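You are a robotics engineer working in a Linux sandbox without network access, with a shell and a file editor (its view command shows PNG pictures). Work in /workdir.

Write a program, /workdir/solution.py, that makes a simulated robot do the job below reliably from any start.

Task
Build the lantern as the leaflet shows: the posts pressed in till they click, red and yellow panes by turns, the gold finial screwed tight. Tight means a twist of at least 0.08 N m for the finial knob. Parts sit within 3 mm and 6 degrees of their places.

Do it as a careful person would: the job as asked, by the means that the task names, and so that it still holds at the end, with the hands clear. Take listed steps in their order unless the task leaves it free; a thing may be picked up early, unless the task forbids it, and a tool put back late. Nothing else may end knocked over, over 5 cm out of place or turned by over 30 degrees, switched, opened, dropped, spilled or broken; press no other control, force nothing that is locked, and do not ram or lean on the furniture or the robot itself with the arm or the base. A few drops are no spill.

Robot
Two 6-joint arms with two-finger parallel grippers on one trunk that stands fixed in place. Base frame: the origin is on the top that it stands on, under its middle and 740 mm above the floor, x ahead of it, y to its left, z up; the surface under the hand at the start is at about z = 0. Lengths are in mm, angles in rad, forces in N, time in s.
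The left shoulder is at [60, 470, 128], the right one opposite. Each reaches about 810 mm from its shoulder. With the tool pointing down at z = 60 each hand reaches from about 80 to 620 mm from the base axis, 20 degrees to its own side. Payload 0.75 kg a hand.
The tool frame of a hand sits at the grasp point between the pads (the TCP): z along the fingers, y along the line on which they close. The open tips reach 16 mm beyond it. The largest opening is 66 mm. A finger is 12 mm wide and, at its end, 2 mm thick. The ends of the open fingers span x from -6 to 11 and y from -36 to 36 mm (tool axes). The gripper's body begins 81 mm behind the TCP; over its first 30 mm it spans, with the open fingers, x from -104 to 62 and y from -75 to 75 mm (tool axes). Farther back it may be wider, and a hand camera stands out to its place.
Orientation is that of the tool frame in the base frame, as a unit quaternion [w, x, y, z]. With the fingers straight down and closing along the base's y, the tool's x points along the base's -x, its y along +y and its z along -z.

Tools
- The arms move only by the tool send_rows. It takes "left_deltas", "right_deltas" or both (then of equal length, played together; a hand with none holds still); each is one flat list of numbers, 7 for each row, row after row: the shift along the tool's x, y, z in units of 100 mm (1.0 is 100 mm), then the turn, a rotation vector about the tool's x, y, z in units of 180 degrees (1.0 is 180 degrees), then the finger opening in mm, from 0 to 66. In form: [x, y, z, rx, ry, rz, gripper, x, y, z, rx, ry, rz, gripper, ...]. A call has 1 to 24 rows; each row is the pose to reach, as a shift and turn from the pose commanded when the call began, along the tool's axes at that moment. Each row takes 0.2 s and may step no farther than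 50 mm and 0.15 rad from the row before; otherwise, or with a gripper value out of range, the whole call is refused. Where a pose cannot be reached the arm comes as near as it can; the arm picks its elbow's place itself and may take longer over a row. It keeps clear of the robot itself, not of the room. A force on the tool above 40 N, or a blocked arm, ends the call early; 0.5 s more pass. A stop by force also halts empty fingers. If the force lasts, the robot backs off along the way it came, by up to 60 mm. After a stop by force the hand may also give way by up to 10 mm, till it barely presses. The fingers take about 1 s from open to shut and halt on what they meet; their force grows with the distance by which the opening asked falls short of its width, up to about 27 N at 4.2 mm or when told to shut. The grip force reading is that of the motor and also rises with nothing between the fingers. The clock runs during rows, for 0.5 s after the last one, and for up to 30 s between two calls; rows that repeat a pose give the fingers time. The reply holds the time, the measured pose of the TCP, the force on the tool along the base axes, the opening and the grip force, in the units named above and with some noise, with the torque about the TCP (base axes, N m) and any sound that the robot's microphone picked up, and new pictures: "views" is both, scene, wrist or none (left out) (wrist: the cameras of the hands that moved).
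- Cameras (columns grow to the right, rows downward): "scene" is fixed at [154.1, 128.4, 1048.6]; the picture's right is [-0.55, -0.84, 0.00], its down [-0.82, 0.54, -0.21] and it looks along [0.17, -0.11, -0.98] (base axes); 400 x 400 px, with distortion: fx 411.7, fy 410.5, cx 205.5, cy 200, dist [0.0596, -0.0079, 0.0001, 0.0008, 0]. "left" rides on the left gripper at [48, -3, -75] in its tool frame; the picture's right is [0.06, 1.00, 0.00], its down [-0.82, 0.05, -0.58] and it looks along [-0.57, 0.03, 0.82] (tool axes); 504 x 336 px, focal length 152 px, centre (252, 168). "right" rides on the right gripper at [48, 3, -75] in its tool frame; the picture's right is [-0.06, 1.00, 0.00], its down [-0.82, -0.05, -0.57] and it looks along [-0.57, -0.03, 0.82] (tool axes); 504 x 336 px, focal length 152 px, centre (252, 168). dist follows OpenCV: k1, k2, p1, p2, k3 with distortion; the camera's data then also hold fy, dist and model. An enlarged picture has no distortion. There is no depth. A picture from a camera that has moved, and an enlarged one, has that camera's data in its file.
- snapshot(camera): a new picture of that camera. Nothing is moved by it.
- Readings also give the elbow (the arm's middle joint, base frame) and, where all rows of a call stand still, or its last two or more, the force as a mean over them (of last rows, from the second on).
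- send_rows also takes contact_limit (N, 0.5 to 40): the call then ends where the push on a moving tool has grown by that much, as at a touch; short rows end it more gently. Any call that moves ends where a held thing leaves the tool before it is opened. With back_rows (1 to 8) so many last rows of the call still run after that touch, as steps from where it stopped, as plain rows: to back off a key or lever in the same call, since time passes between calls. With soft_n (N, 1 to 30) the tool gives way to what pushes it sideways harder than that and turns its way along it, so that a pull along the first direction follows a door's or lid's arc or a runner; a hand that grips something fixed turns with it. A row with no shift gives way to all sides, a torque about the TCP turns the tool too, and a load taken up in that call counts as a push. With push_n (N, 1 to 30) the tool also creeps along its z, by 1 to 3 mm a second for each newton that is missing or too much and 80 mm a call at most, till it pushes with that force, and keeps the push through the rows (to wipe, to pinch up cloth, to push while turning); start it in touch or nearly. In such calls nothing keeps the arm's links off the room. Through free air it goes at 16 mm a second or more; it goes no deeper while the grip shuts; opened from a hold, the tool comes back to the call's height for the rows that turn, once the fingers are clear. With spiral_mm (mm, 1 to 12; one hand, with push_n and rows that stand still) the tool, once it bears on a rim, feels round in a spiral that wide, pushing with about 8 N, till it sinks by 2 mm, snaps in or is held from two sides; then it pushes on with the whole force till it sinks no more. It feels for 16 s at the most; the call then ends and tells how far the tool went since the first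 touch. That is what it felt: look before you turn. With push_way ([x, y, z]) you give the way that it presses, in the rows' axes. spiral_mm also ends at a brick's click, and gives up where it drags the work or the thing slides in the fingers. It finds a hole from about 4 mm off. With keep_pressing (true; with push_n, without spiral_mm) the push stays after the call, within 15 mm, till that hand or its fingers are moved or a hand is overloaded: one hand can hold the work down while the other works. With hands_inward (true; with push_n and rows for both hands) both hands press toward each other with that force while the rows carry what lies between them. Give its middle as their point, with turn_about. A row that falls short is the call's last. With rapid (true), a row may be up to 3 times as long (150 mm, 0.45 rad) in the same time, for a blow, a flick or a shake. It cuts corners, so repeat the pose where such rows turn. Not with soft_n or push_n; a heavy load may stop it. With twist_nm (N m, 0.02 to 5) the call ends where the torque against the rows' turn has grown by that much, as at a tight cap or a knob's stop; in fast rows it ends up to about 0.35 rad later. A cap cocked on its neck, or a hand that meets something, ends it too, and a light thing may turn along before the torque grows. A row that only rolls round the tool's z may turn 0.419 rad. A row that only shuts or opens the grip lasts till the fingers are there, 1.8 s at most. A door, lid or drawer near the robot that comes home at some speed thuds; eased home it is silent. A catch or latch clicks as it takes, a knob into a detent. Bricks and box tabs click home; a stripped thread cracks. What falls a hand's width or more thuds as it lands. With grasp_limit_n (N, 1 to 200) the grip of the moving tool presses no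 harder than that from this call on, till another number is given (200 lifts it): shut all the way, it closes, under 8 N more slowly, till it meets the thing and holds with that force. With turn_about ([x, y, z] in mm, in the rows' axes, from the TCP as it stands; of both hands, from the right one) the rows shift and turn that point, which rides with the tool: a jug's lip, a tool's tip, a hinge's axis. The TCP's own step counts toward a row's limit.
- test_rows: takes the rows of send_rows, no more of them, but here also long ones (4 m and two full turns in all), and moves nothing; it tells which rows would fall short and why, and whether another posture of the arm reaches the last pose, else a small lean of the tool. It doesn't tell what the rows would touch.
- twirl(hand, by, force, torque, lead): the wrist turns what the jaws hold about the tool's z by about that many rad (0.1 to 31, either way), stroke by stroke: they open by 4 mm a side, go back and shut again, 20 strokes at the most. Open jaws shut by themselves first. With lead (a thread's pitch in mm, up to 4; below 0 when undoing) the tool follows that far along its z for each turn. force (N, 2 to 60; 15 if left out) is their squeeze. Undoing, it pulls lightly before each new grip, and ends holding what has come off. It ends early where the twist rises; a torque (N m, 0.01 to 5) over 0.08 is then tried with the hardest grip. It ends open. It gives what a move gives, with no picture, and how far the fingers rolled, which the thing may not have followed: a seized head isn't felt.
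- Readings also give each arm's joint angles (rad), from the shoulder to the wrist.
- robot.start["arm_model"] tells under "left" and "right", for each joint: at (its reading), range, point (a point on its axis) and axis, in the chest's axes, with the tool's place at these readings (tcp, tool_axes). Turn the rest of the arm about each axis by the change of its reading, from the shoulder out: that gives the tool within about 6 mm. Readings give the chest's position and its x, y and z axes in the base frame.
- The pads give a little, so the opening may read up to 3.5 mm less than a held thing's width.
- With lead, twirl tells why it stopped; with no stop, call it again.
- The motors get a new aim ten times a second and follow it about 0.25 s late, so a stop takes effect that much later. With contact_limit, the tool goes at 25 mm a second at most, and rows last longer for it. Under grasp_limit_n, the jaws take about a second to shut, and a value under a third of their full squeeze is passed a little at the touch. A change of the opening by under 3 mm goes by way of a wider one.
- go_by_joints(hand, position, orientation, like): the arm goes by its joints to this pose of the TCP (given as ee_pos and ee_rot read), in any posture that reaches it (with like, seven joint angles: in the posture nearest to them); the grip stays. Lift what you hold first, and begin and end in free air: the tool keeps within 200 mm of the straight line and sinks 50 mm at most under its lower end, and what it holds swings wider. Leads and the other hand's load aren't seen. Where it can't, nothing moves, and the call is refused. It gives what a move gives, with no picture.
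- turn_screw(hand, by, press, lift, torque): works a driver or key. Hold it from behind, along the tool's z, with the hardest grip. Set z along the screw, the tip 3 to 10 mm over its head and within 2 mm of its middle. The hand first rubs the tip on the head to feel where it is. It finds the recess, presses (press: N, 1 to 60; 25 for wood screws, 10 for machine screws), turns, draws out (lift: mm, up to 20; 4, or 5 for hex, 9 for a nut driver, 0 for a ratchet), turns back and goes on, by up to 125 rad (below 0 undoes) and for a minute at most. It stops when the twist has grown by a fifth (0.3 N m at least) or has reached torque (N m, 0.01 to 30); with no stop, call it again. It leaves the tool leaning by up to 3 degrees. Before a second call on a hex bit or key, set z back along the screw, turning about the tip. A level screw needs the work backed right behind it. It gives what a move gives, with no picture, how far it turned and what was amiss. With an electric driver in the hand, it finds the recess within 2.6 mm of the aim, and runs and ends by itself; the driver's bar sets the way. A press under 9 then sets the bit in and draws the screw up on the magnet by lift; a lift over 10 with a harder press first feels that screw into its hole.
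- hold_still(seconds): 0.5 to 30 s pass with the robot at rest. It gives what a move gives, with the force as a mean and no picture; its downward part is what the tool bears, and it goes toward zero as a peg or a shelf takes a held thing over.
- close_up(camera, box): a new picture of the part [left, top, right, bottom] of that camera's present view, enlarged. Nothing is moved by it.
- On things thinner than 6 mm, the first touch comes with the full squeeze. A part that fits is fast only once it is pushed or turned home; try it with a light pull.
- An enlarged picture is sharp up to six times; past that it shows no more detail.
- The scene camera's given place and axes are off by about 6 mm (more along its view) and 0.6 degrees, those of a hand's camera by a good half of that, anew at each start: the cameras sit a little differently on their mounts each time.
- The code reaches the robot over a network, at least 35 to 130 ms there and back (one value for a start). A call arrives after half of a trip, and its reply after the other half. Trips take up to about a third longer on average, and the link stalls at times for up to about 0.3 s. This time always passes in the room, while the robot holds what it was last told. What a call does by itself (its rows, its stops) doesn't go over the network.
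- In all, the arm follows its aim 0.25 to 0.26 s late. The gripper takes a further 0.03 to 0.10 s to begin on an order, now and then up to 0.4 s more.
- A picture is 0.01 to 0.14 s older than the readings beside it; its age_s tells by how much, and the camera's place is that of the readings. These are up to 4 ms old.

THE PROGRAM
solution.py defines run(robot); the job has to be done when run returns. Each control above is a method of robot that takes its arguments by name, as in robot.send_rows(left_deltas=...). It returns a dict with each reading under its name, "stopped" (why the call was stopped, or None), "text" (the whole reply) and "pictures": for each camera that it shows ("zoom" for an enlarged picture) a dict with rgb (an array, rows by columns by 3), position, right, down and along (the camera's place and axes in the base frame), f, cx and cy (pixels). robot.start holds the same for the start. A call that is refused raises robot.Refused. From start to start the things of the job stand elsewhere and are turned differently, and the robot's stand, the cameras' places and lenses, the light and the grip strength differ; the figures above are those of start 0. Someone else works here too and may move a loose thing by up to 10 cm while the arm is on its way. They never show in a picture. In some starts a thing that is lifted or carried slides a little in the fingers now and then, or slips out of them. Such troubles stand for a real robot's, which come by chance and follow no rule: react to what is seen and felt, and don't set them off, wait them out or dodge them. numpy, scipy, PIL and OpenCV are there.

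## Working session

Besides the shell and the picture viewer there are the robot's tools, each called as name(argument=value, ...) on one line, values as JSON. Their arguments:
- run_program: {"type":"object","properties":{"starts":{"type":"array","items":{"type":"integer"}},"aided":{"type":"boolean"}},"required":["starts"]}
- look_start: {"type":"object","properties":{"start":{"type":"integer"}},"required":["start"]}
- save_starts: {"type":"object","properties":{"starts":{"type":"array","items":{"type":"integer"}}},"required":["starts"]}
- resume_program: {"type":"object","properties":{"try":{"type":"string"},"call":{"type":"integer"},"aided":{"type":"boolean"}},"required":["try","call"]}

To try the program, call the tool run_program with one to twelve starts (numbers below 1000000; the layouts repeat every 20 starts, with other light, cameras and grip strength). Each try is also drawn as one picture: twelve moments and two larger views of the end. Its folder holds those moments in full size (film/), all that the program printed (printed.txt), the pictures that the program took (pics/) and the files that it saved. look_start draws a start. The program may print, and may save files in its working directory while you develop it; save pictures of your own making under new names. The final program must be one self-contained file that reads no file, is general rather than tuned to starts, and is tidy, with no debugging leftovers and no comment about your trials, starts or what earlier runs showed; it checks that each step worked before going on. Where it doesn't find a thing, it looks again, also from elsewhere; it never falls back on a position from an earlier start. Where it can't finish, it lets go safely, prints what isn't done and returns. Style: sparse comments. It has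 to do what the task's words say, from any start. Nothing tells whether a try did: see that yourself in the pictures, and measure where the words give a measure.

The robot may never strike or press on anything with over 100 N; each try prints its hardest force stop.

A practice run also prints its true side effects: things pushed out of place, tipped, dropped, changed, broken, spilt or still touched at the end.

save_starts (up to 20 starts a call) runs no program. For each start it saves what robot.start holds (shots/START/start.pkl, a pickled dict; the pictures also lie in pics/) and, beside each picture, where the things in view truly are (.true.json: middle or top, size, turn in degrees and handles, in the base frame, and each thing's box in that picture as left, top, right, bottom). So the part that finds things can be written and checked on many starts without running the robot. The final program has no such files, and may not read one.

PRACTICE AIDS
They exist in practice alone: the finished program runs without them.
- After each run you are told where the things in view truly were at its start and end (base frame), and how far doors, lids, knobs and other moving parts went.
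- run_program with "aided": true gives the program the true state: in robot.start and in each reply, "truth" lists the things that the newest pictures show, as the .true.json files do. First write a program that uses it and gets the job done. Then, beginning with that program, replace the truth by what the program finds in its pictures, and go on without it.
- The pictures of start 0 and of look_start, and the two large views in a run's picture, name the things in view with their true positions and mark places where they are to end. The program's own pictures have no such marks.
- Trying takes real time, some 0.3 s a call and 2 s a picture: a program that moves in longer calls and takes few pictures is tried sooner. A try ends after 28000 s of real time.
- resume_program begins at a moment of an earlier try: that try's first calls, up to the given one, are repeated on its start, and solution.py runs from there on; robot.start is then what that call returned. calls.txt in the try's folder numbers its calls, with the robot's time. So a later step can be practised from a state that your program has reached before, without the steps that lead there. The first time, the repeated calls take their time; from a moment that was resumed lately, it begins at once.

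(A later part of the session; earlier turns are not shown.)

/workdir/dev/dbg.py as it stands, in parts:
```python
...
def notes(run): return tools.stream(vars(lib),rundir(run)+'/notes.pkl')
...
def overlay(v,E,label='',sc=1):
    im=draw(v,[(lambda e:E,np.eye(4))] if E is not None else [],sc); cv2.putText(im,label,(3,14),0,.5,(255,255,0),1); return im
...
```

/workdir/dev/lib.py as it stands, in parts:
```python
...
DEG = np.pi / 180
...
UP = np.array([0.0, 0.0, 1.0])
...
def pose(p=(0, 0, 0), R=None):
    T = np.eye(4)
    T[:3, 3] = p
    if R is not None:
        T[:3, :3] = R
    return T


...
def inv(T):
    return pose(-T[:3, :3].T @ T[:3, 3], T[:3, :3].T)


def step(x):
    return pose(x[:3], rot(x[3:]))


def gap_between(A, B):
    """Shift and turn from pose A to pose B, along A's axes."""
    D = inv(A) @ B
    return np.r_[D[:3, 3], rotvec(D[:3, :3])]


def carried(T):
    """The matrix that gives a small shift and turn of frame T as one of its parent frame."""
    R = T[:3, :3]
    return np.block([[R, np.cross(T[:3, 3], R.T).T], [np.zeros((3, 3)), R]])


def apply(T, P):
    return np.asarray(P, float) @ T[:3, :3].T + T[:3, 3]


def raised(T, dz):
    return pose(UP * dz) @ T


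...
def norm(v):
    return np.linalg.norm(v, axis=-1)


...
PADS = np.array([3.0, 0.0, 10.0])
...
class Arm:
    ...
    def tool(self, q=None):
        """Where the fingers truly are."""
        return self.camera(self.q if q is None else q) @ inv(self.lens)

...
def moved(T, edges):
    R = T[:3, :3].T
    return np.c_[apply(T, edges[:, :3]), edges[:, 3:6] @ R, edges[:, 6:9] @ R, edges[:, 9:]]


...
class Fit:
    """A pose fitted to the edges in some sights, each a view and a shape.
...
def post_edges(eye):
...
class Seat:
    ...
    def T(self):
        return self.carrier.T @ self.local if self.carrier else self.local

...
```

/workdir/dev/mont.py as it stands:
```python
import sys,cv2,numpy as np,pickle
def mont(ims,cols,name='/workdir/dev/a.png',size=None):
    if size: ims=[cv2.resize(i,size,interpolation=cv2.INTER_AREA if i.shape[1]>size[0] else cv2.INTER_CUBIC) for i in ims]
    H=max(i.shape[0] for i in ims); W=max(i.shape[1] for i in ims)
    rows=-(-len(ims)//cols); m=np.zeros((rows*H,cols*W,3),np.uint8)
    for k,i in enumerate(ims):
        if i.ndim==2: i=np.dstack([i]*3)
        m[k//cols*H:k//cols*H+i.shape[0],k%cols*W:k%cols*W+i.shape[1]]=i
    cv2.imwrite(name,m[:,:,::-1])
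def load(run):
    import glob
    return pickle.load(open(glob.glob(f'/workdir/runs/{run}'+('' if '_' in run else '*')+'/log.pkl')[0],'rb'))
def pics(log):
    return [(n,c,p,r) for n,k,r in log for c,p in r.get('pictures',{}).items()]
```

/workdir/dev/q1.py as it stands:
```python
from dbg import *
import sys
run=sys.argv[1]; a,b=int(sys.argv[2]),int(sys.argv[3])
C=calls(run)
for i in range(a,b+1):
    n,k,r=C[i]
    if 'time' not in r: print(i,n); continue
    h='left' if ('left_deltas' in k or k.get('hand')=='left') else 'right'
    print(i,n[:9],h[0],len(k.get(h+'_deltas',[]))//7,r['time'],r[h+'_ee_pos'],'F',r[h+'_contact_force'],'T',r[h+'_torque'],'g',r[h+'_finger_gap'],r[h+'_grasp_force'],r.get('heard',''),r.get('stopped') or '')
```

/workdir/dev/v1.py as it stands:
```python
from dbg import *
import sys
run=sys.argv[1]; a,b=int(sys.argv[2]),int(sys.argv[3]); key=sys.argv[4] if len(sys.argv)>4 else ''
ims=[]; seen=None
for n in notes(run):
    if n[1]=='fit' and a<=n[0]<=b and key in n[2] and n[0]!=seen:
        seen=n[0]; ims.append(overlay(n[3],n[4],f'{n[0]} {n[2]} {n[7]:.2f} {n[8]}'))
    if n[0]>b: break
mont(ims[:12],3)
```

View /workdir/dev/a.png

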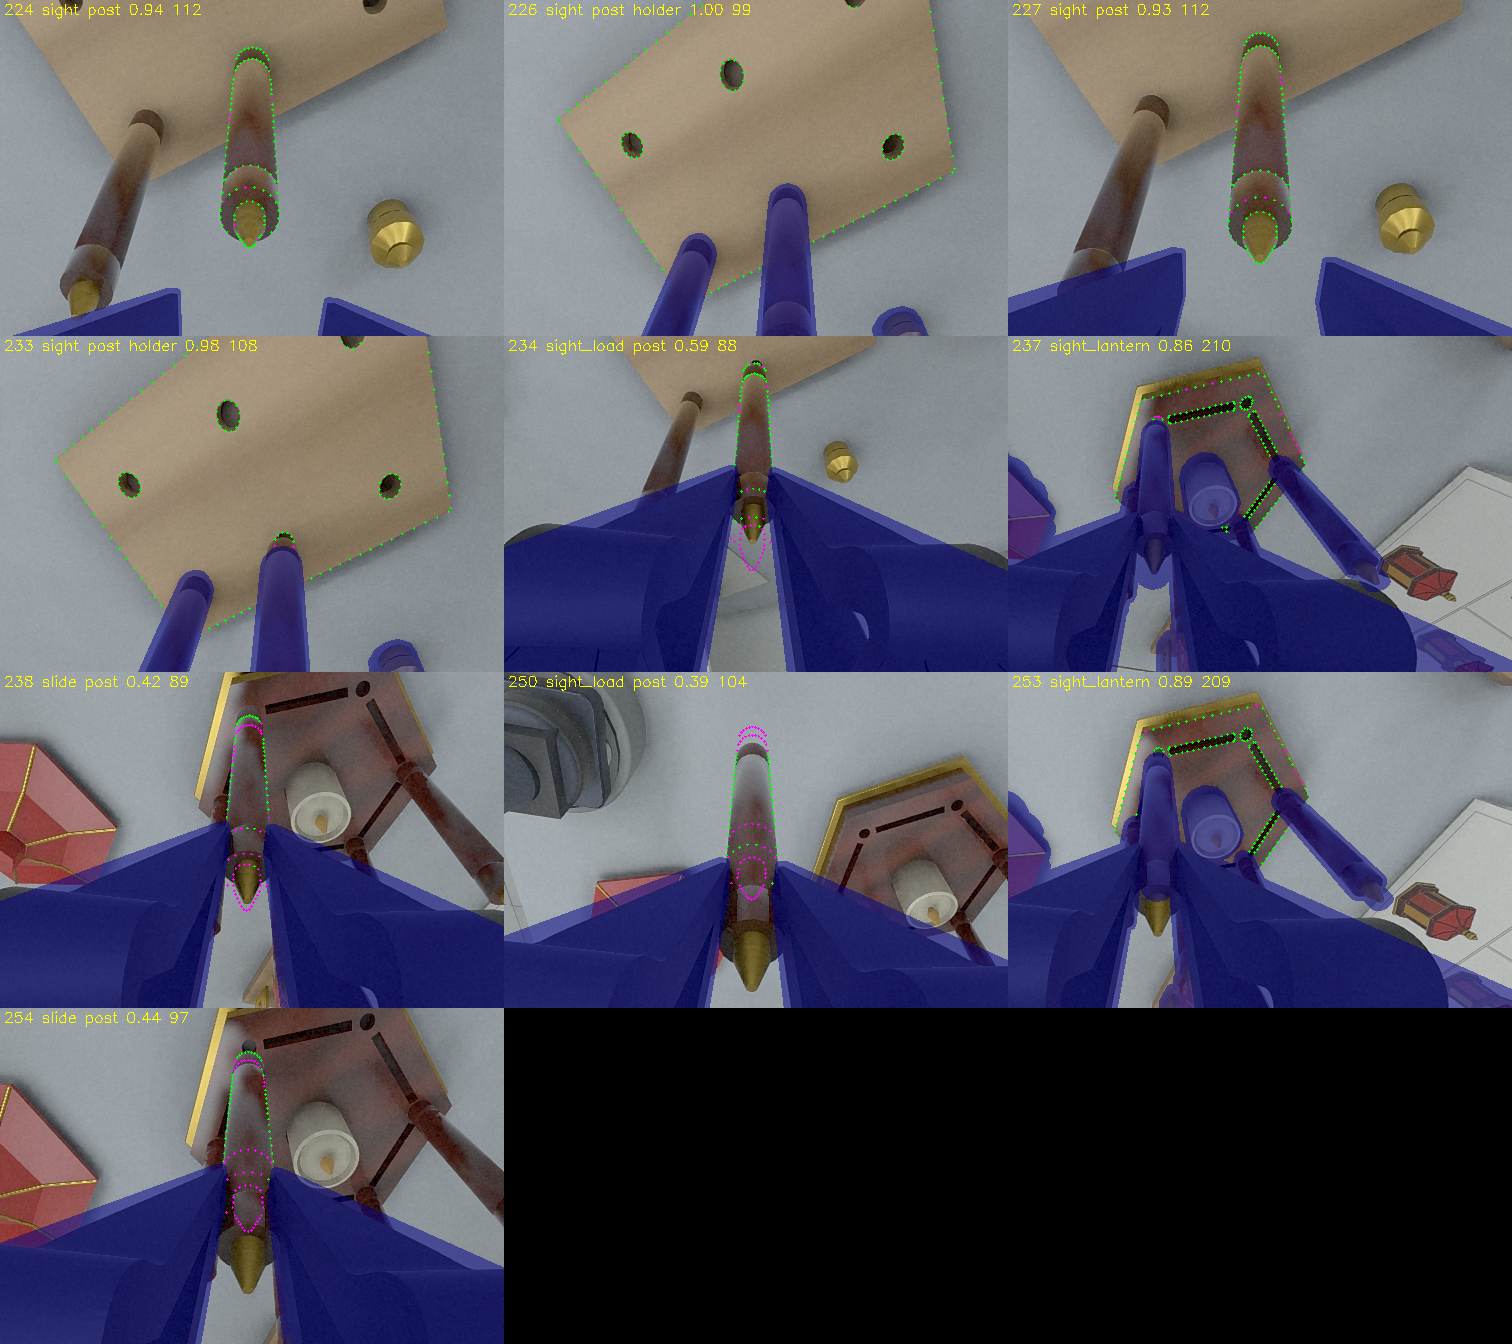

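```bash
cd /workdir/dev; cat dbg.py; cat > q12.py <<'E'
from dbg import *
import sys,time
run='029_start26'
ims=[]; seen=None
N=[n for n in notes(run) if n[1]=='fit']
ref=None
for n in N:
    if n[0] in (234,238,250,254,268,287) and n[0]!=seen:
        seen=n[0]; v=n[3]; guess=n[5]
        if ref is None: ref=inv(v.tool)@guess
        T0=v.tool@ref; pads=v.tool@pose(PADS)
        lever=carried(inv(T0)@pads)*(6,0.7,20,0.012,0.1,0.012)
        res=[]
        t=time.time()
        for slide in np.arange(-16,34,2.):
            for a in (-6,-4,-2,0,2,4,6):
                S=raised(pads@step((0,0,0,0,a*DEG,0))@inv(pads)@T0,-slide)
                f=Fit([(v,post_edges)],T0,lever@lever.T,2,S); res.append((f.good,f.share,slide,a,f))
        res.sort(key=lambda r:-r[0])
        print(n[0],time.time()-t)
        last=[]
        for g,sh,sl,a,f in res:
            d=gap_between(T0@pose(UP*108),f.T@pose(UP*108)); w=T0[:3,:3]
            key=np.r_[w@d[:3],w@d[3:]/DEG]
            if any(norm(key-k)<1.5 for k in last): continue
            last.append(key); print('   ',g,round(sh,2),sl,a,key.round(1))
            if len(last)>4: break
        f=res[0][4]
        ims.append(overlay(v,moved(f.T,post_edges(apply(inv(f.T),v.T[:3,3]))),f'{n[0]} {f.share:.2f}'))
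mont(ims,3)
E
python3 q12.py
```

```text
from mont import *
from lib import *
np.set_printoptions(suppress=True,linewidth=170,precision=2)
K6=np.array([1,1,1,57.3,57.3,57.3])
class Fake:
    def __init__(s,st): s.start=st
def bright(i): return (255*(i/255.)**.6).astype(np.uint8)
def draw(v,items,sc=1):
    im=bright(v.rgb); im[v.covered>0]=im[v.covered>0]//2+np.array([0,0,70],np.uint8)
    im=cv2.resize(im,None,fx=sc,fy=sc,interpolation=cv2.INTER_CUBIC)
    for shape,T in items:
        E=moved(T,shape(apply(inv(T),v.T[:3,3]))); sh=v.shows(E[:,:3]); E=E[sh]
        if not len(E): continue
        uv=v.pixels(E[:,:3]); t,n,st=v.find_edges(E,2.5); ok=(st>.02)&(norm(t-uv)<1.2)
        for u,o in zip(uv,ok): cv2.circle(im,tuple(((u+.5)*sc*16-8).astype(int)),14,(0,255,0) if o else (255,0,255),-1,8,4)
    return im
def refine(items,shape,g,sig,reaches=(8,5,3,2.5,2.5),psig=(5,5,1,.02,.02,.2)):
    """items: list of (views,T); shape(g,eye); returns g and poses"""
    g=np.array(g,float); n=len(g); x=np.zeros(n+6*len(items)); sig=np.array(sig,float); psig=np.array(psig,float)
    def un(x): return g+x[:n]*sig,[T@step(x[n+6*i:n+6*i+6]*psig) for i,(V,T) in enumerate(items)]
    for reach in reaches:
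        gg,Ts=un(x); M=[]
        for i,(V,_) in enumerate(items):
            for v in V:
                eye=apply(inv(Ts[i]),v.T[:3,3]); E=moved(Ts[i],shape(gg,eye)); M.append((i,v,eye,v.shows(E[:,:3]))+v.find_edges(E,reach))
        def f(x):
            gg,Ts=un(x)
            return np.concatenate([((v.pixels(apply(Ts[i],shape(gg,eye)[:,:3]))-t)*nn).sum(1)*sh*np.clip(st/.04-.25,0,1) for i,v,eye,sh,t,nn,st in M]+[x*.5])
        o=least_squares(f,x,loss='cauchy',f_scale=reach/4,max_nfev=8); x=o.x
    return un(x)
def seg(a,b,out,rise,n=6):
    a,b=np.array(a,float),np.array(b,float); t=(b-a)/norm(b-a); u=np.linspace(.08,.92,n)[:,None]
    return np.c_[a+(b-a)*u,np.tile(np.r_[t,out,rise],(n,1))]
def fl(eye,low,high,rise,n=6):
    toward=np.arctan2(eye[1],eye[0]); slope=(high[0]-low[0])/(high[1]-low[1])
    spread=np.arccos(np.clip((low[0]+slope*(eye[2]-low[1]))/norm(eye[:2]),-1,1))
    return np.vstack([seg(polar(low[0],a,low[1]),polar(high[0],a,high[1]),polar(1,a),rise,n) for a in(toward-spread,toward+spread)])
def ol(c,rise,n=6):
    c=np.array(c,float); m=c.mean(0); return np.vstack([seg(a,b,(a+b)/2-m,rise,n) for a,b in zip(c,np.roll(c,-1,0))])
import tools,glob,lib
tools.slim(vars(lib))
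def rundir(run): return glob.glob(f'/workdir/runs/{run}'+('' if '_' in run else '*'))[0]
def notes(run): return tools.stream(vars(lib),rundir(run)+'/notes.pkl')
def calls(run): return list(tools.stream({},rundir(run)+'/log.pkl'))
def cp(run,name): return tools.restore(vars(lib),rundir(run)+f'/cp_{name}.pkl',None)[0]
def overlay(v,E,label='',sc=1):
    im=draw(v,[(lambda e:E,np.eye(4))] if E is not None else [],sc); cv2.putText(im,label,(3,14),0,.5,(255,255,0),1); return im
def fits(N,sel=lambda n:True):
    return [overlay(n[3],n[4],f'{n[0]} {n[2]} {n[7]:.2f} {n[8]}') for n in N if n[1]=='fit' and sel(n)]
def side(v,xy,z0,z1,w,sc=6,grid=10):
    xy=np.array(xy,float); n=np.r_[xy-v.T[:2,3],0]; n/=norm(n); t=np.cross(n,UP)
    a=np.arange(-w,w,1/sc); z=np.arange(z1,z0,-1/sc); P=np.r_[xy,0]+a[None,:,None]*t+z[:,None,None]*UP
    im=bright(v.sample(v.rgb,v.pixels(P)))
    for k,zz in enumerate(z):
        if abs(zz-grid*round(zz/grid))<.5/sc: im[k,::5]=(0,255,255); cv2.putText(im,str(int(round(zz))),(0,k),0,.4,(255,255,0))
    for k,aa in enumerate(a):
        if abs(aa-grid*round(aa/grid))<.5/sc: im[::5,k]=(0,255,255)
    return im
234 4.8161780834198
    67 0.76 14.0 0 [  0.1  -0.1 -16.    0.2   0.3  -0. ]
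    61 0.69 14.0 -4 [ -0.4   0.1 -14.   -1.2  -2.3   0. ]
    60 0.62 28.0 -4 [ -0.5   0.2 -25.6  -1.3  -2.    0. ]
    56 0.59 22.0 -2 [ -0.3   0.1 -23.3  -0.9  -1.3   0. ]
    56 0.57 30.0 -4 [ -0.5   0.2 -30.1  -1.6  -2.9   0. ]
238 3.2056403160095215
    65 0.71 18.0 0 [ -0.6   1.3 -16.9  -0.    0.    0. ]
    62 0.65 26.0 0 [ -0.9   1.  -22.9  -0.8  -0.7  -0. ]
    59 0.63 20.0 4 [ -0.5   0.6 -19.8   3.2   1.   -0. ]
    59 0.61 28.0 -2 [ -1.5   3.9 -22.6  -3.1  -1.    0. ]
    56 0.6 22.0 4 [ -0.4  -0.2 -21.1   3.7   1.   -0. ]
250 3.225839376449585
    73 0.83 6.0 -2 [-0.  -0.3 -7.3 -4.2 -0.3  0. ]
    57 0.64 10.0 -6 [ -0.2   0.3 -10.   -5.1  -0.4   0.1]
    54 0.64 4.0 -4 [-0.   0.  -3.5 -3.7 -0.2  0. ]
    53 0.6 12.0 -6 [ -0.3   0.6 -12.3  -5.7  -0.6   0.1]
    52 0.57 16.0 -6 [ -0.3   0.6 -16.2  -6.3  -0.6   0.1]
254 4.844536066055298
    68 0.77 6.0 -4 [-0.1  0.4 -7.2 -4.1 -1.   0. ]
    60 0.68 8.0 -2 [-0.4  1.  -8.  -1.7 -0.2  0. ]
    57 0.65 16.0 -6 [-1.3  3.7 -9.7 -7.  -2.1 -0. ]
    57 0.65 18.0 -6 [ -1.3   3.6 -11.8  -7.3  -2.1  -0. ]
    57 0.63 24.0 -6 [ -1.4   3.8 -14.2  -7.8  -2.3  -0. ]
268 3.5463037490844727
    70 0.8 2.0 -6 [ 0.   0.  -2.9 -5.7 -0.4  0. ]
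    53 0.61 8.0 -6 [-0.2  0.8 -6.  -6.6 -0.6  0. ]
    51 0.59 -2.0 -6 [ 0.  -0.2  0.5 -5.  -0.3  0. ]
    50 0.57 14.0 -6 [ -0.3   1.5 -11.4  -7.8  -0.8   0. ]
    49 0.56 12.0 -6 [-0.2  1.1 -8.7 -7.2 -0.7  0. ]
287 3.078043222427368
    72 0.83 -2.0 -4 [ 0.  -0.  -0.3 -3.7 -1.8  0. ]
    61 0.68 2.0 0 [-0.3  0.3 -1.3 -1.3 -0.2  0.1]
    53 0.62 2.0 -6 [-1.   1.6  1.8 -4.7 -2.5  0. ]
    52 0.6 16.0 -6 [-2.   3.  -8.5 -6.9 -4.  -0. ]
    51 0.59 0.0 -6 [ 0.5 -0.5  0.4 -5.7 -3.3 -0. ]
```

View /workdir/dev/a.png

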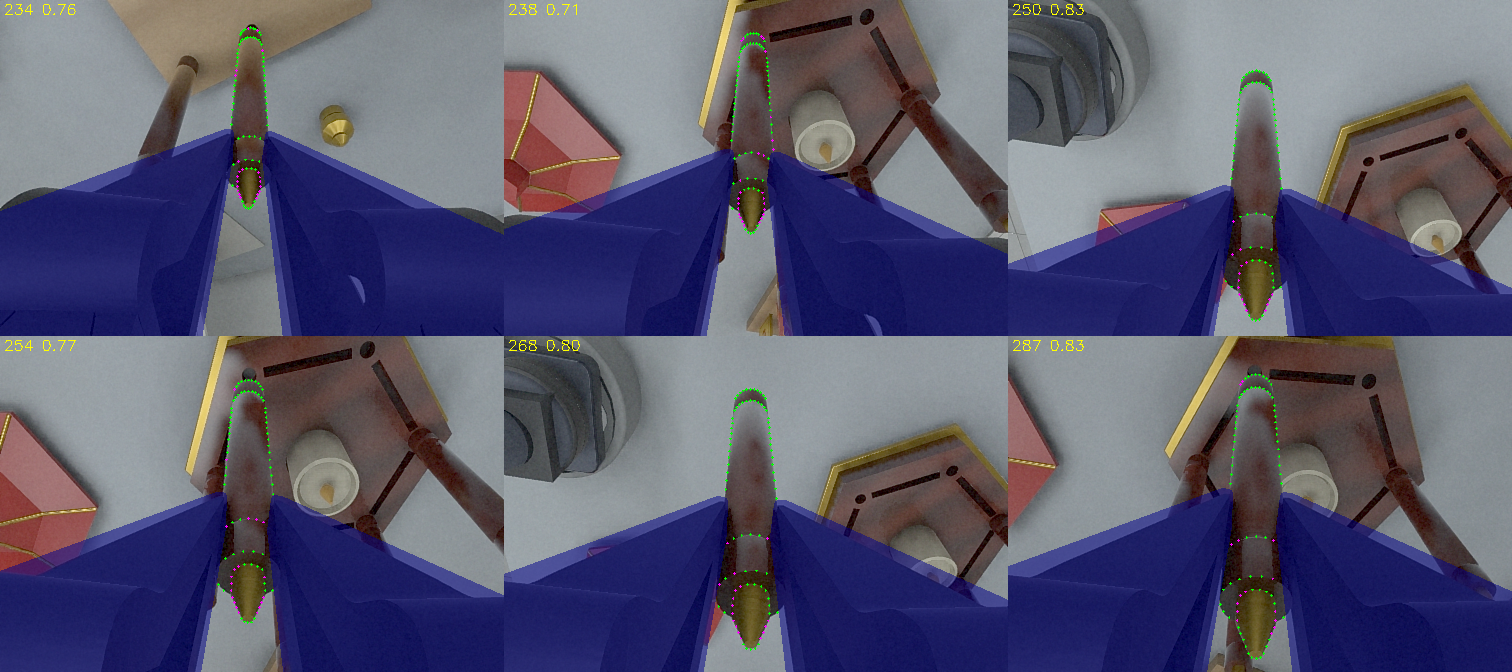

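```bash
cd /workdir/runs; for d in 029_start*; do echo -n "$d: "; awk '/=== install/{k=$5} /\] sight_(load|slide) /{s=$0; gsub(/[\[\]]/," ",s); n=split(s,a," "); z=a[6]; x=a[4]; r=a[8]; if (z<-1.5||z>2.5||r>2||r<-2) printf "%s/%s@%s(%.1f,%.1f,%.1f) ",k,substr(a[3],7,1),a[1],x,z,r}' $d/trace.txt; echo; done; echo; for k in candle post pane frame roof finial; do echo $k load: $(grep -h "fit sight_load $k" 029_start*/trace.txt | sed 's/.*share \([0-9.]*\).*/\1/' | sort -n | awk '{a[NR]=$1} END{print NR, a[1],a[int(NR*.05)+1],a[int(NR*.2)+1],a[int(NR/2)],a[NR]}') slide: $(grep -h "fit slide $k" 029_start*/trace.txt | awk 'NR%2==0' | sed 's/.*share \([0-9.]*\).*/\1/' | sort -n | awk '{a[NR]=$1} END{print NR, a[1],a[int(NR*.05)+1],a[int(NR*.2)+1],a[int(NR/2)],a[NR]}'); done
```

```text
029_start20: post/s@213(-0.0,-3.2,-0.0) post/l@274(-7.7,0.5,4.0) pane/l@353(-0.2,-5.6,0.2) pane/l@368(-0.2,-3.9,0.1) pane/s@495(0.0,-4.7,-0.0) finial/l@657(-0.3,-8.2,-2.0) 
029_start21: pane/l@395(0.1,-9.4,0.0) pane/l@452(0.4,-6.9,-0.1) finial/l@705(0.1,1.9,-3.0) 
029_start22: pane/s@341(-0.0,-2.7,0.0) frame/s@538(-0.1,-6.8,-0.0) finial/l@593(0.1,1.2,-3.1) 
029_start23: finial/l@676(1.1,1.8,-2.9) 
029_start24: post/l@190(-4.6,0.2,2.3) 
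029_start25: finial/l@659(-0.3,1.0,-2.8) 
029_start26: post/l@234(4.4,-13.5,-2.7) post/s@238(-0.0,-16.8,-0.0) post/l@250(10.0,7.3,-4.8) post/l@287(-6.0,-2.3,2.3) post/l@303(9.0,-4.7,-4.3) 
029_start27: finial/l@654(-0.6,1.1,-3.7) 
029_start28: 
029_start29: pane/s@290(0.0,-4.5,-0.0) pane/l@304(-0.6,-1.6,0.1) pane/l@340(0.4,-4.1,-0.1) finial/l@677(0.5,1.9,-2.1) 
029_start30: 
029_start31: 

candle load: 12 0.69 0.69 0.73 0.75 0.79 slide: 12 0.68 0.68 0.77 0.78 0.82
post load: 82 0.39 0.45 0.70 0.76 0.92 slide: 77 0.39 0.49 0.66 0.74 0.89
pane load: 83 0.84 0.92 0.94 0.98 1.00 slide: 83 0.57 0.71 0.76 0.86 1.00
frame load: 11 0.84 0.84 0.89 0.91 0.98 slide: 11 0.66 0.66 0.87 0.89 0.96
roof load: 11 0.83 0.83 0.91 0.92 0.96 slide: 11 0.87 0.87 0.92 0.93 0.95
finial load: 11 0.70 0.70 0.73 0.79 0.95 slide: 11 0.42 0.42 0.61 0.63 0.73
```

```bash
cd /workdir/runs; for d in 029_start*; do echo -n "$d: "; awk '/\] +roll /{ if ($4+0>4) printf "| %s ", ($5=="True"?"STOP":"free"); else if ($4+0>0) printf "%.2f ",$6 } ' $d/trace.txt; echo; done; cd ../dev; python3 q1.py 029_start23 752 772
```

```text
029_start20: | free 0.04 0.03 | free 0.05 0.05 | free 0.04 0.03 | free -0.03 0.04 | free 0.02 0.03 | free 0.02 0.08 | free 0.04 0.03 | STOP 0.02 0.02 0.06 0.19 0.21 
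029_start21: | free 0.01 0.03 | free 0.02 0.01 | free 0.04 0.03 | free 0.04 0.03 | free 0.06 0.03 | free 0.05 0.01 | free 0.01 0.03 | free 0.17 0.15 0.15 0.15 0.16 0.16 0.17 0.16 0.16 0.17 0.20 0.14 0.20 0.21 
029_start22: | free 0.08 0.01 | free 0.06 0.06 | free 0.08 0.08 | free 0.06 0.08 | free 0.07 0.01 | free 0.04 0.04 | free 0.07 0.05 | STOP 0.03 0.07 0.18 0.18 
029_start23: | free -0.00 -0.01 | free -0.01 0.01 | free -0.00 0.03 | free -0.00 -0.00 | free 0.04 -0.01 | free 0.02 0.01 | free 0.01 0.09 | free 
029_start24: | free 0.04 0.07 | free 0.05 0.10 | free 0.03 0.03 | free 0.09 0.05 | free 0.04 0.06 | free 0.07 0.06 | free 0.08 0.09 | STOP 0.05 0.11 0.09 0.22 0.14 0.17 0.19 0.15 0.17 0.14 0.19 0.20 
029_start25: | free 0.04 0.03 | free 0.05 0.06 | free 0.04 0.01 | free 0.06 0.03 | free 0.06 0.09 | free 0.06 0.00 | free 0.05 0.03 | free 0.23 0.21 
029_start26: 
029_start27: | free 0.07 0.01 | free -0.03 -0.01 | free -0.00 0.04 | free -0.02 0.00 | free -0.01 0.06 | free -0.02 0.01 | free 0.06 0.06 | STOP 0.07 0.02 0.09 0.23 0.14 0.19 0.23 
029_start28: | free 0.03 -0.00 | free -0.03 -0.01 | free -0.04 -0.05 | free 0.08 0.04 | free 0.01 -0.00 | free 0.04 -0.01 | free 0.03 0.02 | free 0.15 0.10 0.14 0.15 0.18 0.16 0.14 0.14 0.13 0.12 0.14 0.16 0.18 0.19 0.23 
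029_start29: | free 0.05 0.04 | free 0.03 0.03 | free 0.04 0.06 | free 0.06 0.03 | free 0.02 0.05 | free 0.03 0.02 | free 0.02 0.02 | free 0.17 0.20 0.17 0.19 0.19 
029_start30: | free 0.03 0.01 | free 0.03 0.01 | free 0.00 0.02 | free 0.00 0.03 | free 0.02 0.03 | free 0.05 0.06 | free 0.02 0.05 | free 0.20 0.22 
029_start31: | free 0.00 -0.02 | free 0.07 0.09 | free 0.08 -0.01 | free 0.03 0.14 -0.05 0.09 | free 0.03 0.11 | free -0.02 0.00 | free 0.00 0.07 | free 0.21 0.22 
752 send_rows r 3 1154.3 [286.6, -22.5, 248.7] F [8.5, 18.0, 10.5] T [-0.3, 0.04, 0.02] g 25.2 31.4  
753 send_rows r 3 1155.5 [286.6, -22.4, 248.8] F [-2.5, -6.1, -7.4] T [0.14, -0.21, 0.01] g 25.2 32.1  
754 send_rows r 1 1156.9 [285.7, -23.0, 250.9] F [-8.7, -17.6, -9.9] T [0.18, -0.2, -0.02] g 42.3 0.1  
755 send_rows r 15 1160.4 [286.4, -22.6, 252.0] F [5.1, 9.2, 6.6] T [-0.24, 0.0, -0.05] g 42.3 0.0  
756 go_by_joi r 0 1161.2 [286.4, -22.6, 251.9] F [3.6, 8.4, 5.2] T [-0.23, -0.01, -0.05] g 42.3 0.1  
757 send_rows r 5 1162.9 [286.7, -22.9, 249.6] F [-6.7, -12.5, -8.9] T [0.13, -0.17, -0.05] g 42.3 0.0  
758 send_rows r 1 1165.3 [286.7, -22.8, 250.4] F [3.9, 9.7, 6.6] T [-0.34, 0.03, -0.03] g 26.1 7.9  
759 send_rows r 21 1171.2 [286.7, -22.6, 250.1] F [3.6, 8.4, 3.8] T [-0.28, 0.08, 0.01] g 26.1 8.1  
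760 send_rows r 1 1172.5 [286.7, -22.6, 250.0] F [3.8, 9.6, 4.8] T [-0.34, 0.13, -0.04] g 25.5 32.4  
761 send_rows r 3 1173.7 [286.8, -22.6, 249.9] F [3.0, 6.9, 4.0] T [-0.32, 0.13, 0.01] g 25.5 32.6  
762 send_rows r 3 1174.8 [286.7, -22.6, 250.0] F [-2.1, -4.1, 0.7] T [0.16, 0.19, 0.09] g 25.5 32.6  
763 send_rows r 1 1176.2 [286.7, -23.3, 252.3] F [-9.0, -18.2, -10.0] T [0.26, -0.05, 0.07] g 42.3 0.1  
764 send_rows r 15 1179.8 [287.9, -22.3, 247.4] F [7.2, 12.4, 6.6] T [-0.15, 0.05, -0.03] g 42.3 0.0  
765 go_by_joi r 0 1180.5 [287.8, -22.3, 247.4] F [6.4, 12.7, 5.5] T [-0.14, -0.03, -0.05] g 42.3 0.0  
766 send_rows r 5 1182.2 [287.4, -23.0, 248.8] F [-4.7, -7.4, -7.7] T [0.25, -0.12, 0.03] g 42.3 0.1  
767 send_rows r 1 1184.2 [287.6, -21.8, 247.7] F [-1.5, -1.9, 0.5] T [0.19, -0.2, -0.06] g 26.1 6.6  
768 send_rows r 21 1190.2 [281.2, -16.8, 249.4] F [8.8, 23.9, 12.2] T [-0.23, 0.01, 0.03] g 22.3 6.5  
769 send_rows r 1 1191.4 [281.0, -17.0, 249.1] F [8.9, 23.3, 11.4] T [-0.25, 0.0, 0.1] g 22.0 31.5  
770 send_rows r 1 1193.1 [280.7, -17.2, 249.0] F [0.6, 2.4, 2.1] T [-0.06, 0.11, 0.02] g 41.8 0.1  
771 send_rows r 8 1195.2 [286.9, -23.0, 252.8] F [1.2, 3.1, 1.8] T [-0.14, -0.04, -0.05] g 41.8 0.1  
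772 go_by_joi r 0 1196.0 [286.9, -23.0, 252.7] F [1.5, 3.1, 2.3] T [-0.13, -0.04, -0.02] g 41.8 0.1  
```

```bash
cd /workdir/runs; show(){ awk -v a=$2 -v b=$3 '{n=substr($1,2)+0} n>=a&&n<=b' 029_start$1/trace.txt | cut -c1-170; echo; }; show 29 283 362 | grep -v "fit slide"; show 20 258 290| grep -v "fit slide"; show 24 176 204| grep -v "fit slide"
```

```text
[283 454s]   fit sight pane rack slack 3 moved [ 0.03 -0.25 -0.91] [0.01 0.01 0.08] share 1.00 good 45 at [ 379.73 -354.09   -0.91]
[283 454s] take pane red right True gap 3.8 lean 7 hold dev [-0.   -1.28 -0.08 -0.39  0.    0.  ]
[286 458s]   fit sight_load pane slack 3 moved [ 0.   -0.24  0.98] [ 0.26 -0.15 -0.2 ] share 0.94 good 117 at [ 375.84 -225.72   89.26]
[286 458s] sight_load [ 0.08 -0.22  0.98  0.29 -0.06 -0.2 ]
[289 464s]   fit sight_lantern slack 2.5 moved [-0.14 -0.34  0.03] [0.   0.04 0.  ] share 0.80 good 275 at [285.02 -73.22  30.03]
[290 464s] sight_slide [ 0.01  0.   -4.46 -0.   -0.   -0.  ]
[291 468s] line_up [226.12 -73.4   18.07] q [ 1.15  0.19  1.55  0.07  1.28 -0.44] gap 3.8
[296 474s]   peck 4.7 off [-0.42 -1.34]
[297 476s]   press 1 short [2.98 1.79 6.87]  F [2.6, 2.7, 15.5] gap 3.8
[298 479s]   press 3 short [3.32 2.42 6.85]  F [-1.0, -2.9, 15.3] gap 4.1
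[304 488s]   fit sight_load pane slack 3 moved [-0.28 -2.77 -1.59] [-0.76  0.07  0.37] share 0.93 good 115 at [153.12 -77.44  88.85]
[304 488s] sight_load [-0.58 -2.73 -1.58 -0.75  0.15  0.37]
[307 492s]   fit sight_lantern slack 2.5 moved [-0.21  0.03  0.09] [-0.05  0.06 -0.01] share 0.80 good 267 at [284.82 -73.19  30.09]
[308 492s] sight_slide [0. 0. 0. 0. 0. 0.]
[309 496s] line_up [225.91 -73.38  18.15] q [ 1.17  0.18  1.55  0.08  1.27 -0.43] gap 3.8
[314 502s]   peck -5.19 off [5.21 2.42]
[319 510s]   fit sight_load pane slack 3 moved [ 0.06 -1.12 -0.32] [-0.47 -0.03  0.05] share 0.95 good 117 at [149.95 -76.59  91.29]
[319 510s] sight_load [-0.05 -1.13 -0.31 -0.47  0.01  0.05]
[322 514s]   fit sight_lantern slack 2.5 moved [0.03 0.02 0.24] [-0.01  0.08 -0.26] share 0.81 good 287 at [284.85 -73.17  30.24]
[323 514s] sight_slide [0. 0. 0. 0. 0. 0.]
[324 518s] line_up [225.94 -73.08  18.32] q [ 1.15  0.18  1.55  0.08  1.26 -0.43] gap 3.8
[329 524s]   peck 4.0 off [ 0.43 -1.28]
[330 526s]   press 1 short [2.51 1.22 4.69]  F [1.7, 1.5, 15.0] gap 4.1
[331 528s]   press 3 short [2.61 1.5  4.67]  F [0.1, -0.5, 14.4] gap 4.1
[334 534s] TROUBLE the pane does not go into its place ['put_panes', 'pass_on', 'install', 'install', 'fit_in']
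[340 541s]   fit sight_load pane slack 3 moved [ 0.45 -0.36 -4.08] [-0.59 -0.11 -0.42] share 0.94 good 117 at [158.43 -50.8   87.15]
[340 541s] sight_load [ 0.42 -0.42 -4.08 -0.59 -0.06 -0.42]
[343 547s]   fit sight pane rack slack 2 moved [-0.04 -0.15 -0.91] [-0.02  0.02  0.06] share 1.00 good 41 at [ 379.65 -353.99   -0.91]
[344 547s] sight_slide [0. 0. 0. 0. 0. 0.]
[344 547s] line_up [ 357.72 -297.92    4.08] q [ 0.48 -0.09  1.9   0.11  1.21 -0.65] gap 3.8
[348 554s]   peck 5.45 off [-0.46 -0.91]
[349 557s]   press 1 short [1.77 0.33 1.38]  F [3.2, 0.1, 7.3] gap 3.8
[352 561s] LET GO right [ 357.72 -297.92    4.08]
[355 565s]   fit sight_lantern slack 5 moved [-0.89  0.57  0.15] [-0.01  0.12 -0.53] share 0.82 good 420 at [283.95 -72.59  30.15]
[358 570s]   fit sight pane rack slack 6 moved [ 0.02  0.15 -0.85] [ 0.04  0.03 -0.04] share 0.95 good 41 at [ 379.67 -353.84   -0.85]
[360 573s]   fit sight pane rack slack 2.5 moved [ 0.08  0.19 -1.  ] [-0.04  0.01 -0.01] share 1.00 good 39 at [ 379.76 -353.66   -1.  ]

[258 400s]   peck -0.21 off [ 1.44 -1.89]
[263 406s]   peck -0.11 off [-0.55  0.02]
[268 412s]   peck 0.07 off [ 0.61 -3.03]
[270 416s]   peck -0.18 off [ 0.32 -1.67]
[274 422s]   fit sight_load post slack 3 moved [0.37 7.8  0.48] [ 4.08 -0.2   0.05] share 0.92 good 82 at [122.4   68.75  90.51]
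[274 422s] sight_load [-7.73  1.11  0.51  0.59  4.05  0.04]
[277 427s]   fit sight_lantern slack 2.5 moved [ 0.04  0.54 -0.24] [-0.02  0.05  0.05] share 0.88 good 158 at [280.08 -72.38  29.76]
[278 427s] sight_slide [0. 0. 0. 0. 0. 0.]
[278 427s] line_up [221.34 -38.12  18.81] q [ 1.24  0.4   1.23  0.08  1.2  -0.06] gap 13.7
[280 432s]   peck 6.13 off [-0.68  0.34]
[281 434s]    <send_rows> snap 
[281 434s]   press 1 short [ 0.02 -1.39  0.44] snap F [1.4, -3.2, 7.0] gap 13.7
[284 439s] LET GO left [221.34 -38.12  18.81]
[284 439s] checkpoint 6
[284 439s] === install post 6
[287 444s]   fit sight post holder slack 6 moved [ 0.06 -0.46 -1.45] [-0.01  0.04 -0.17] share 1.00 good 109 at [442.78 196.92  -1.45]
[288 444s]   fit sight post slack 6 moved [-0.04  0.17 -0.12] [-0.19  0.06  0.  ] share 0.90 good 101 at [467.19 205.9    5.88]
[290 447s]   fit sight post holder slack 2.5 moved [-0.13  0.47 -1.47] [0.02 0.05 0.  ] share 1.00 good 111 at [442.65 197.38  -1.47]

[177 288s]   peck -0.43 off [ 1.17 -1.22]
[182 294s]   peck -0.39 off [ 0.78 -1.79]
[186 300s]   peck -0.65 off [ 0.5  -0.76]
[190 305s]   fit sight_load post slack 3 moved [-1.68  4.4   0.22] [2.2  0.81 0.03] share 0.77 good 72 at [383.82 -76.17  88.8 ]
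[190 305s] sight_load [-4.61  0.97  0.24  0.51  2.29  0.02]
[193 308s]   fit sight_lantern slack 2.5 moved [0.2  0.08 0.17] [-0.03 -0.02 -0.11] share 0.85 good 93 at [298.17 -67.79  30.17]
[194 308s] sight_slide [0. 0. 0. 0. 0. 0.]
[194 308s] line_up [ 356.76 -102.31   19.21] q [ 1.14  0.6   1.06 -0.1   0.83  0.13] gap 13.4
[196 313s]   peck 6.13 off [-0.59  0.45]
[197 315s]    <send_rows> snap 
[197 315s]   press 1 short [-0.16 -0.84  0.77] snap F [1.6, -3.6, 7.5] gap 13.4
[200 321s] LET GO left [ 356.76 -102.31   19.21]
[200 321s] checkpoint 3
[200 321s] === install post 3
[203 326s]   fit sight post holder slack 6 moved [-1.14 -0.57  0.72] [-0.02 -0.01  0.14] share 1.00 good 30 at [410.99 218.44   0.72]
[204 326s]   fit sight post slack 6 moved [-0.26  0.08  1.43] [-0.18 -0.21  0.  ] share 0.89 good 93 at [448.2  262.97   7.43]
```

```bash
cd /workdir/runs; show(){ awk -v a=$2 -v b=$3 '{n=substr($1,2)+0} n>=a&&n<=b' 029_start$1/trace.txt | cut -c1-170; echo; }; show 20 224 257| grep -v "fit slide"; show 24 148 176| grep -v "fit slide"; cd ../dev; python3 v1.py 029_start29 286 324; cp a.png b.png; cd ../runs;  for d in 029_start*; do echo -n "$d: "; awk '/=== install/{printf " %s:",substr($5,1,2)} /  peck/{printf "."} /line_up/{printf "|"} /steadied/{printf " S"}' $d/trace.txt; echo; done
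```

```text
[225 357s]   fit sight post holder slack 6 moved [-0.67  0.47 -1.23] [ 0.03  0.01 -0.09] share 1.00 good 50 at [442.57 197.36  -1.23]
[226 357s]   fit sight post slack 6 moved [-0.09  0.02  0.02] [-0.16  0.09  0.  ] share 0.87 good 97 at [484.63 157.34   6.02]
[228 359s]   fit sight post holder slack 2.5 moved [ 0.14  0.02 -1.11] [0.03 0.   0.09] share 1.00 good 50 at [442.71 197.38  -1.11]
[229 359s]   fit sight post slack 2.5 moved [-0.1   0.11 -0.09] [-0.02  0.    0.  ] share 0.88 good 99 at [484.73 157.54   5.93]
[233 367s]   fit sight post holder slack 3 moved [ 0.19 -0.07 -1.27] [ 0.04  0.01 -0.17] share 1.00 good 57 at [442.9  197.31  -1.27]
[233 367s] take post brown left True gap 13.7 lean 12 hold dev [ 0.06  0.    0.53  0.   -0.05  0.  ]
[234 367s]   fit sight_load post slack 3 moved [-0.63 -0.99 -0.55] [-0.49  0.41  0.  ] share 0.74 good 64 at [485.34 157.26  35.7 ]
[234 367s] sight_load [ 0.15 -1.17 -0.55 -0.64  0.   -0.  ]
[237 374s]   fit sight_lantern slack 2.5 moved [-0.12 -0.88  0.05] [-0.08  0.01 -0.08] share 0.87 good 153 at [280.04 -72.92  30.05]
[238 374s] sight_slide [-0.    0.   -1.04  0.   -0.    0.  ]
[238 374s] line_up [221.33 -38.63  19.01] q [ 1.24  0.46  1.13  0.06  1.31 -0.04] gap 13.7
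[243 382s]   peck -0.44 off [ 0.99 -2.84]
[248 388s]   peck -0.26 off [-0.36 -1.12]
[253 394s]   peck -0.31 off [ 0.41 -1.98]

[149 245s]   fit sight post holder slack 2.5 moved [0.21 0.44 0.43] [ 0.01 -0.01 -0.17] share 1.00 good 25 at [412.13 219.     0.43]
[150 245s]   fit sight post slack 2.5 moved [ 0.59 -0.32 -0.26] [-0.05 -0.26  0.  ] share 0.88 good 99 at [374.19 174.82   6.87]
[154 253s]   fit sight post holder slack 3 moved [-0.25  0.01  0.33] [ 0.01 -0.09  0.08] share 1.00 good 41 at [411.89 219.01   0.33]
[154 253s] take post brown left True gap 13.6 lean 36 hold dev [ 0.04  0.    0.56  0.   -0.11  0.  ]
[155 253s]   fit sight_load post slack 3 moved [-0.37 -1.1   0.16] [-0.45  0.44 -0.  ] share 0.71 good 67 at [374.91 173.65  38.3 ]
[155 253s] sight_load [ 0.5  -1.05  0.16 -0.63  0.   -0.  ]
[159 261s]   fit sight_lantern slack 2.5 moved [0.16 0.47 0.26] [-0.02 -0.05 -0.15] share 0.85 good 98 at [297.97 -67.87  30.26]
[160 261s] sight_slide [0. 0. 0. 0. 0. 0.]
[160 261s] line_up [ 356.64 -102.28   19.33] q [ 1.14  0.62  0.99 -0.11  0.91  0.13] gap 13.4
[165 269s]   peck -0.66 off [ 2.84 -2.26]
[170 275s]   peck -0.55 off [-0.14  0.76]
[172 279s]   peck -0.33 off [-0.22 -0.6 ]
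[175 284s]   peck -0.55 off [ 0.02 -0.76]

029_start20:  ca:|. po:|. po:|. po:|. po:|. po:|.......|. po:|. pa:|. pa:|.|... pa:|. pa:|. pa:|. pa:|. pa:|. S S fr:|. ro:|. fi:|..
029_start21:  ca:|. po:|. po:|. po:|. po:|. po:|. po:|. pa:|. pa:|. pa:|. pa:|. pa:|. pa:|. pa:|. S S S S S fr:|. ro:|. fi:|..
029_start22:  ca:|. po:|. po:|. po:|. po:|. po:|. po:|. pa:|. pa:|. pa:|. pa:|. pa:|. pa:|. pa:|. S S S fr:|. ro:|. fi:|..
029_start23:  ca:|. po:|. po:|. po:|. po:|. po:|. po:|. pa:|. pa:|. pa:|. pa:|. pa:|. pa:|. pa:|. S S S S S fr:|. ro:|. fi:|.. fi: fi:
029_start24:  ca:|. po:|. po:|.......|. po:|. po:|. po:|. po:|. pa:|. pa:|. pa:|. pa:|. pa:|. pa:|. pa:|. S S S S fr:|. ro:|. fi:|..
029_start25:  ca:|. po:|. po:|. po:|. po:|. po:|. po:|. pa:|. pa:|. pa:|. pa:|. pa:|. pa:|. pa:|. S S S S fr:|. ro:|. fi:|..
029_start26:  ca:|. po:|. po:|. po:|. po:|. po:|.|.|.|.|. po:
029_start27:  ca:|. po:|. po:|. po:|. po:|. po:|. po:|. pa:|. pa:|. pa:|. pa:|. pa:|. pa:|. pa:|. S S S fr:|. ro:|. fi:|..
029_start28:  ca:|. po:|. po:|. po:|. po:|. po:|. po:|. pa:|. pa:|. pa:|.. pa:|. pa:|. pa:|. pa:|. S S S S fr:|. ro:|. fi:|..
029_start29:  ca:|. po:|. po:|. po:|. po:|. po:|. po:|. pa:|.|.|.|.|. pa:|. pa:|. pa:|. pa:|.. pa:|. pa:|. S S fr:|. ro:|. fi:|..
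029_start30:  ca:|. po:|. po:|. po:|. po:|. po:|. po:|. pa:|. pa:|. pa:|. pa:|. pa:|. pa:|. pa:|. S S S fr:|. ro:|. fi:|..
029_start31:  ca:|. po:|. po:|. po:|. po:|. po:|. po:|. pa:|. pa:|.. pa:|. pa:|. pa:|.......|. pa:|. pa:|. S S S fr:|. ro:|. fi:|..
```

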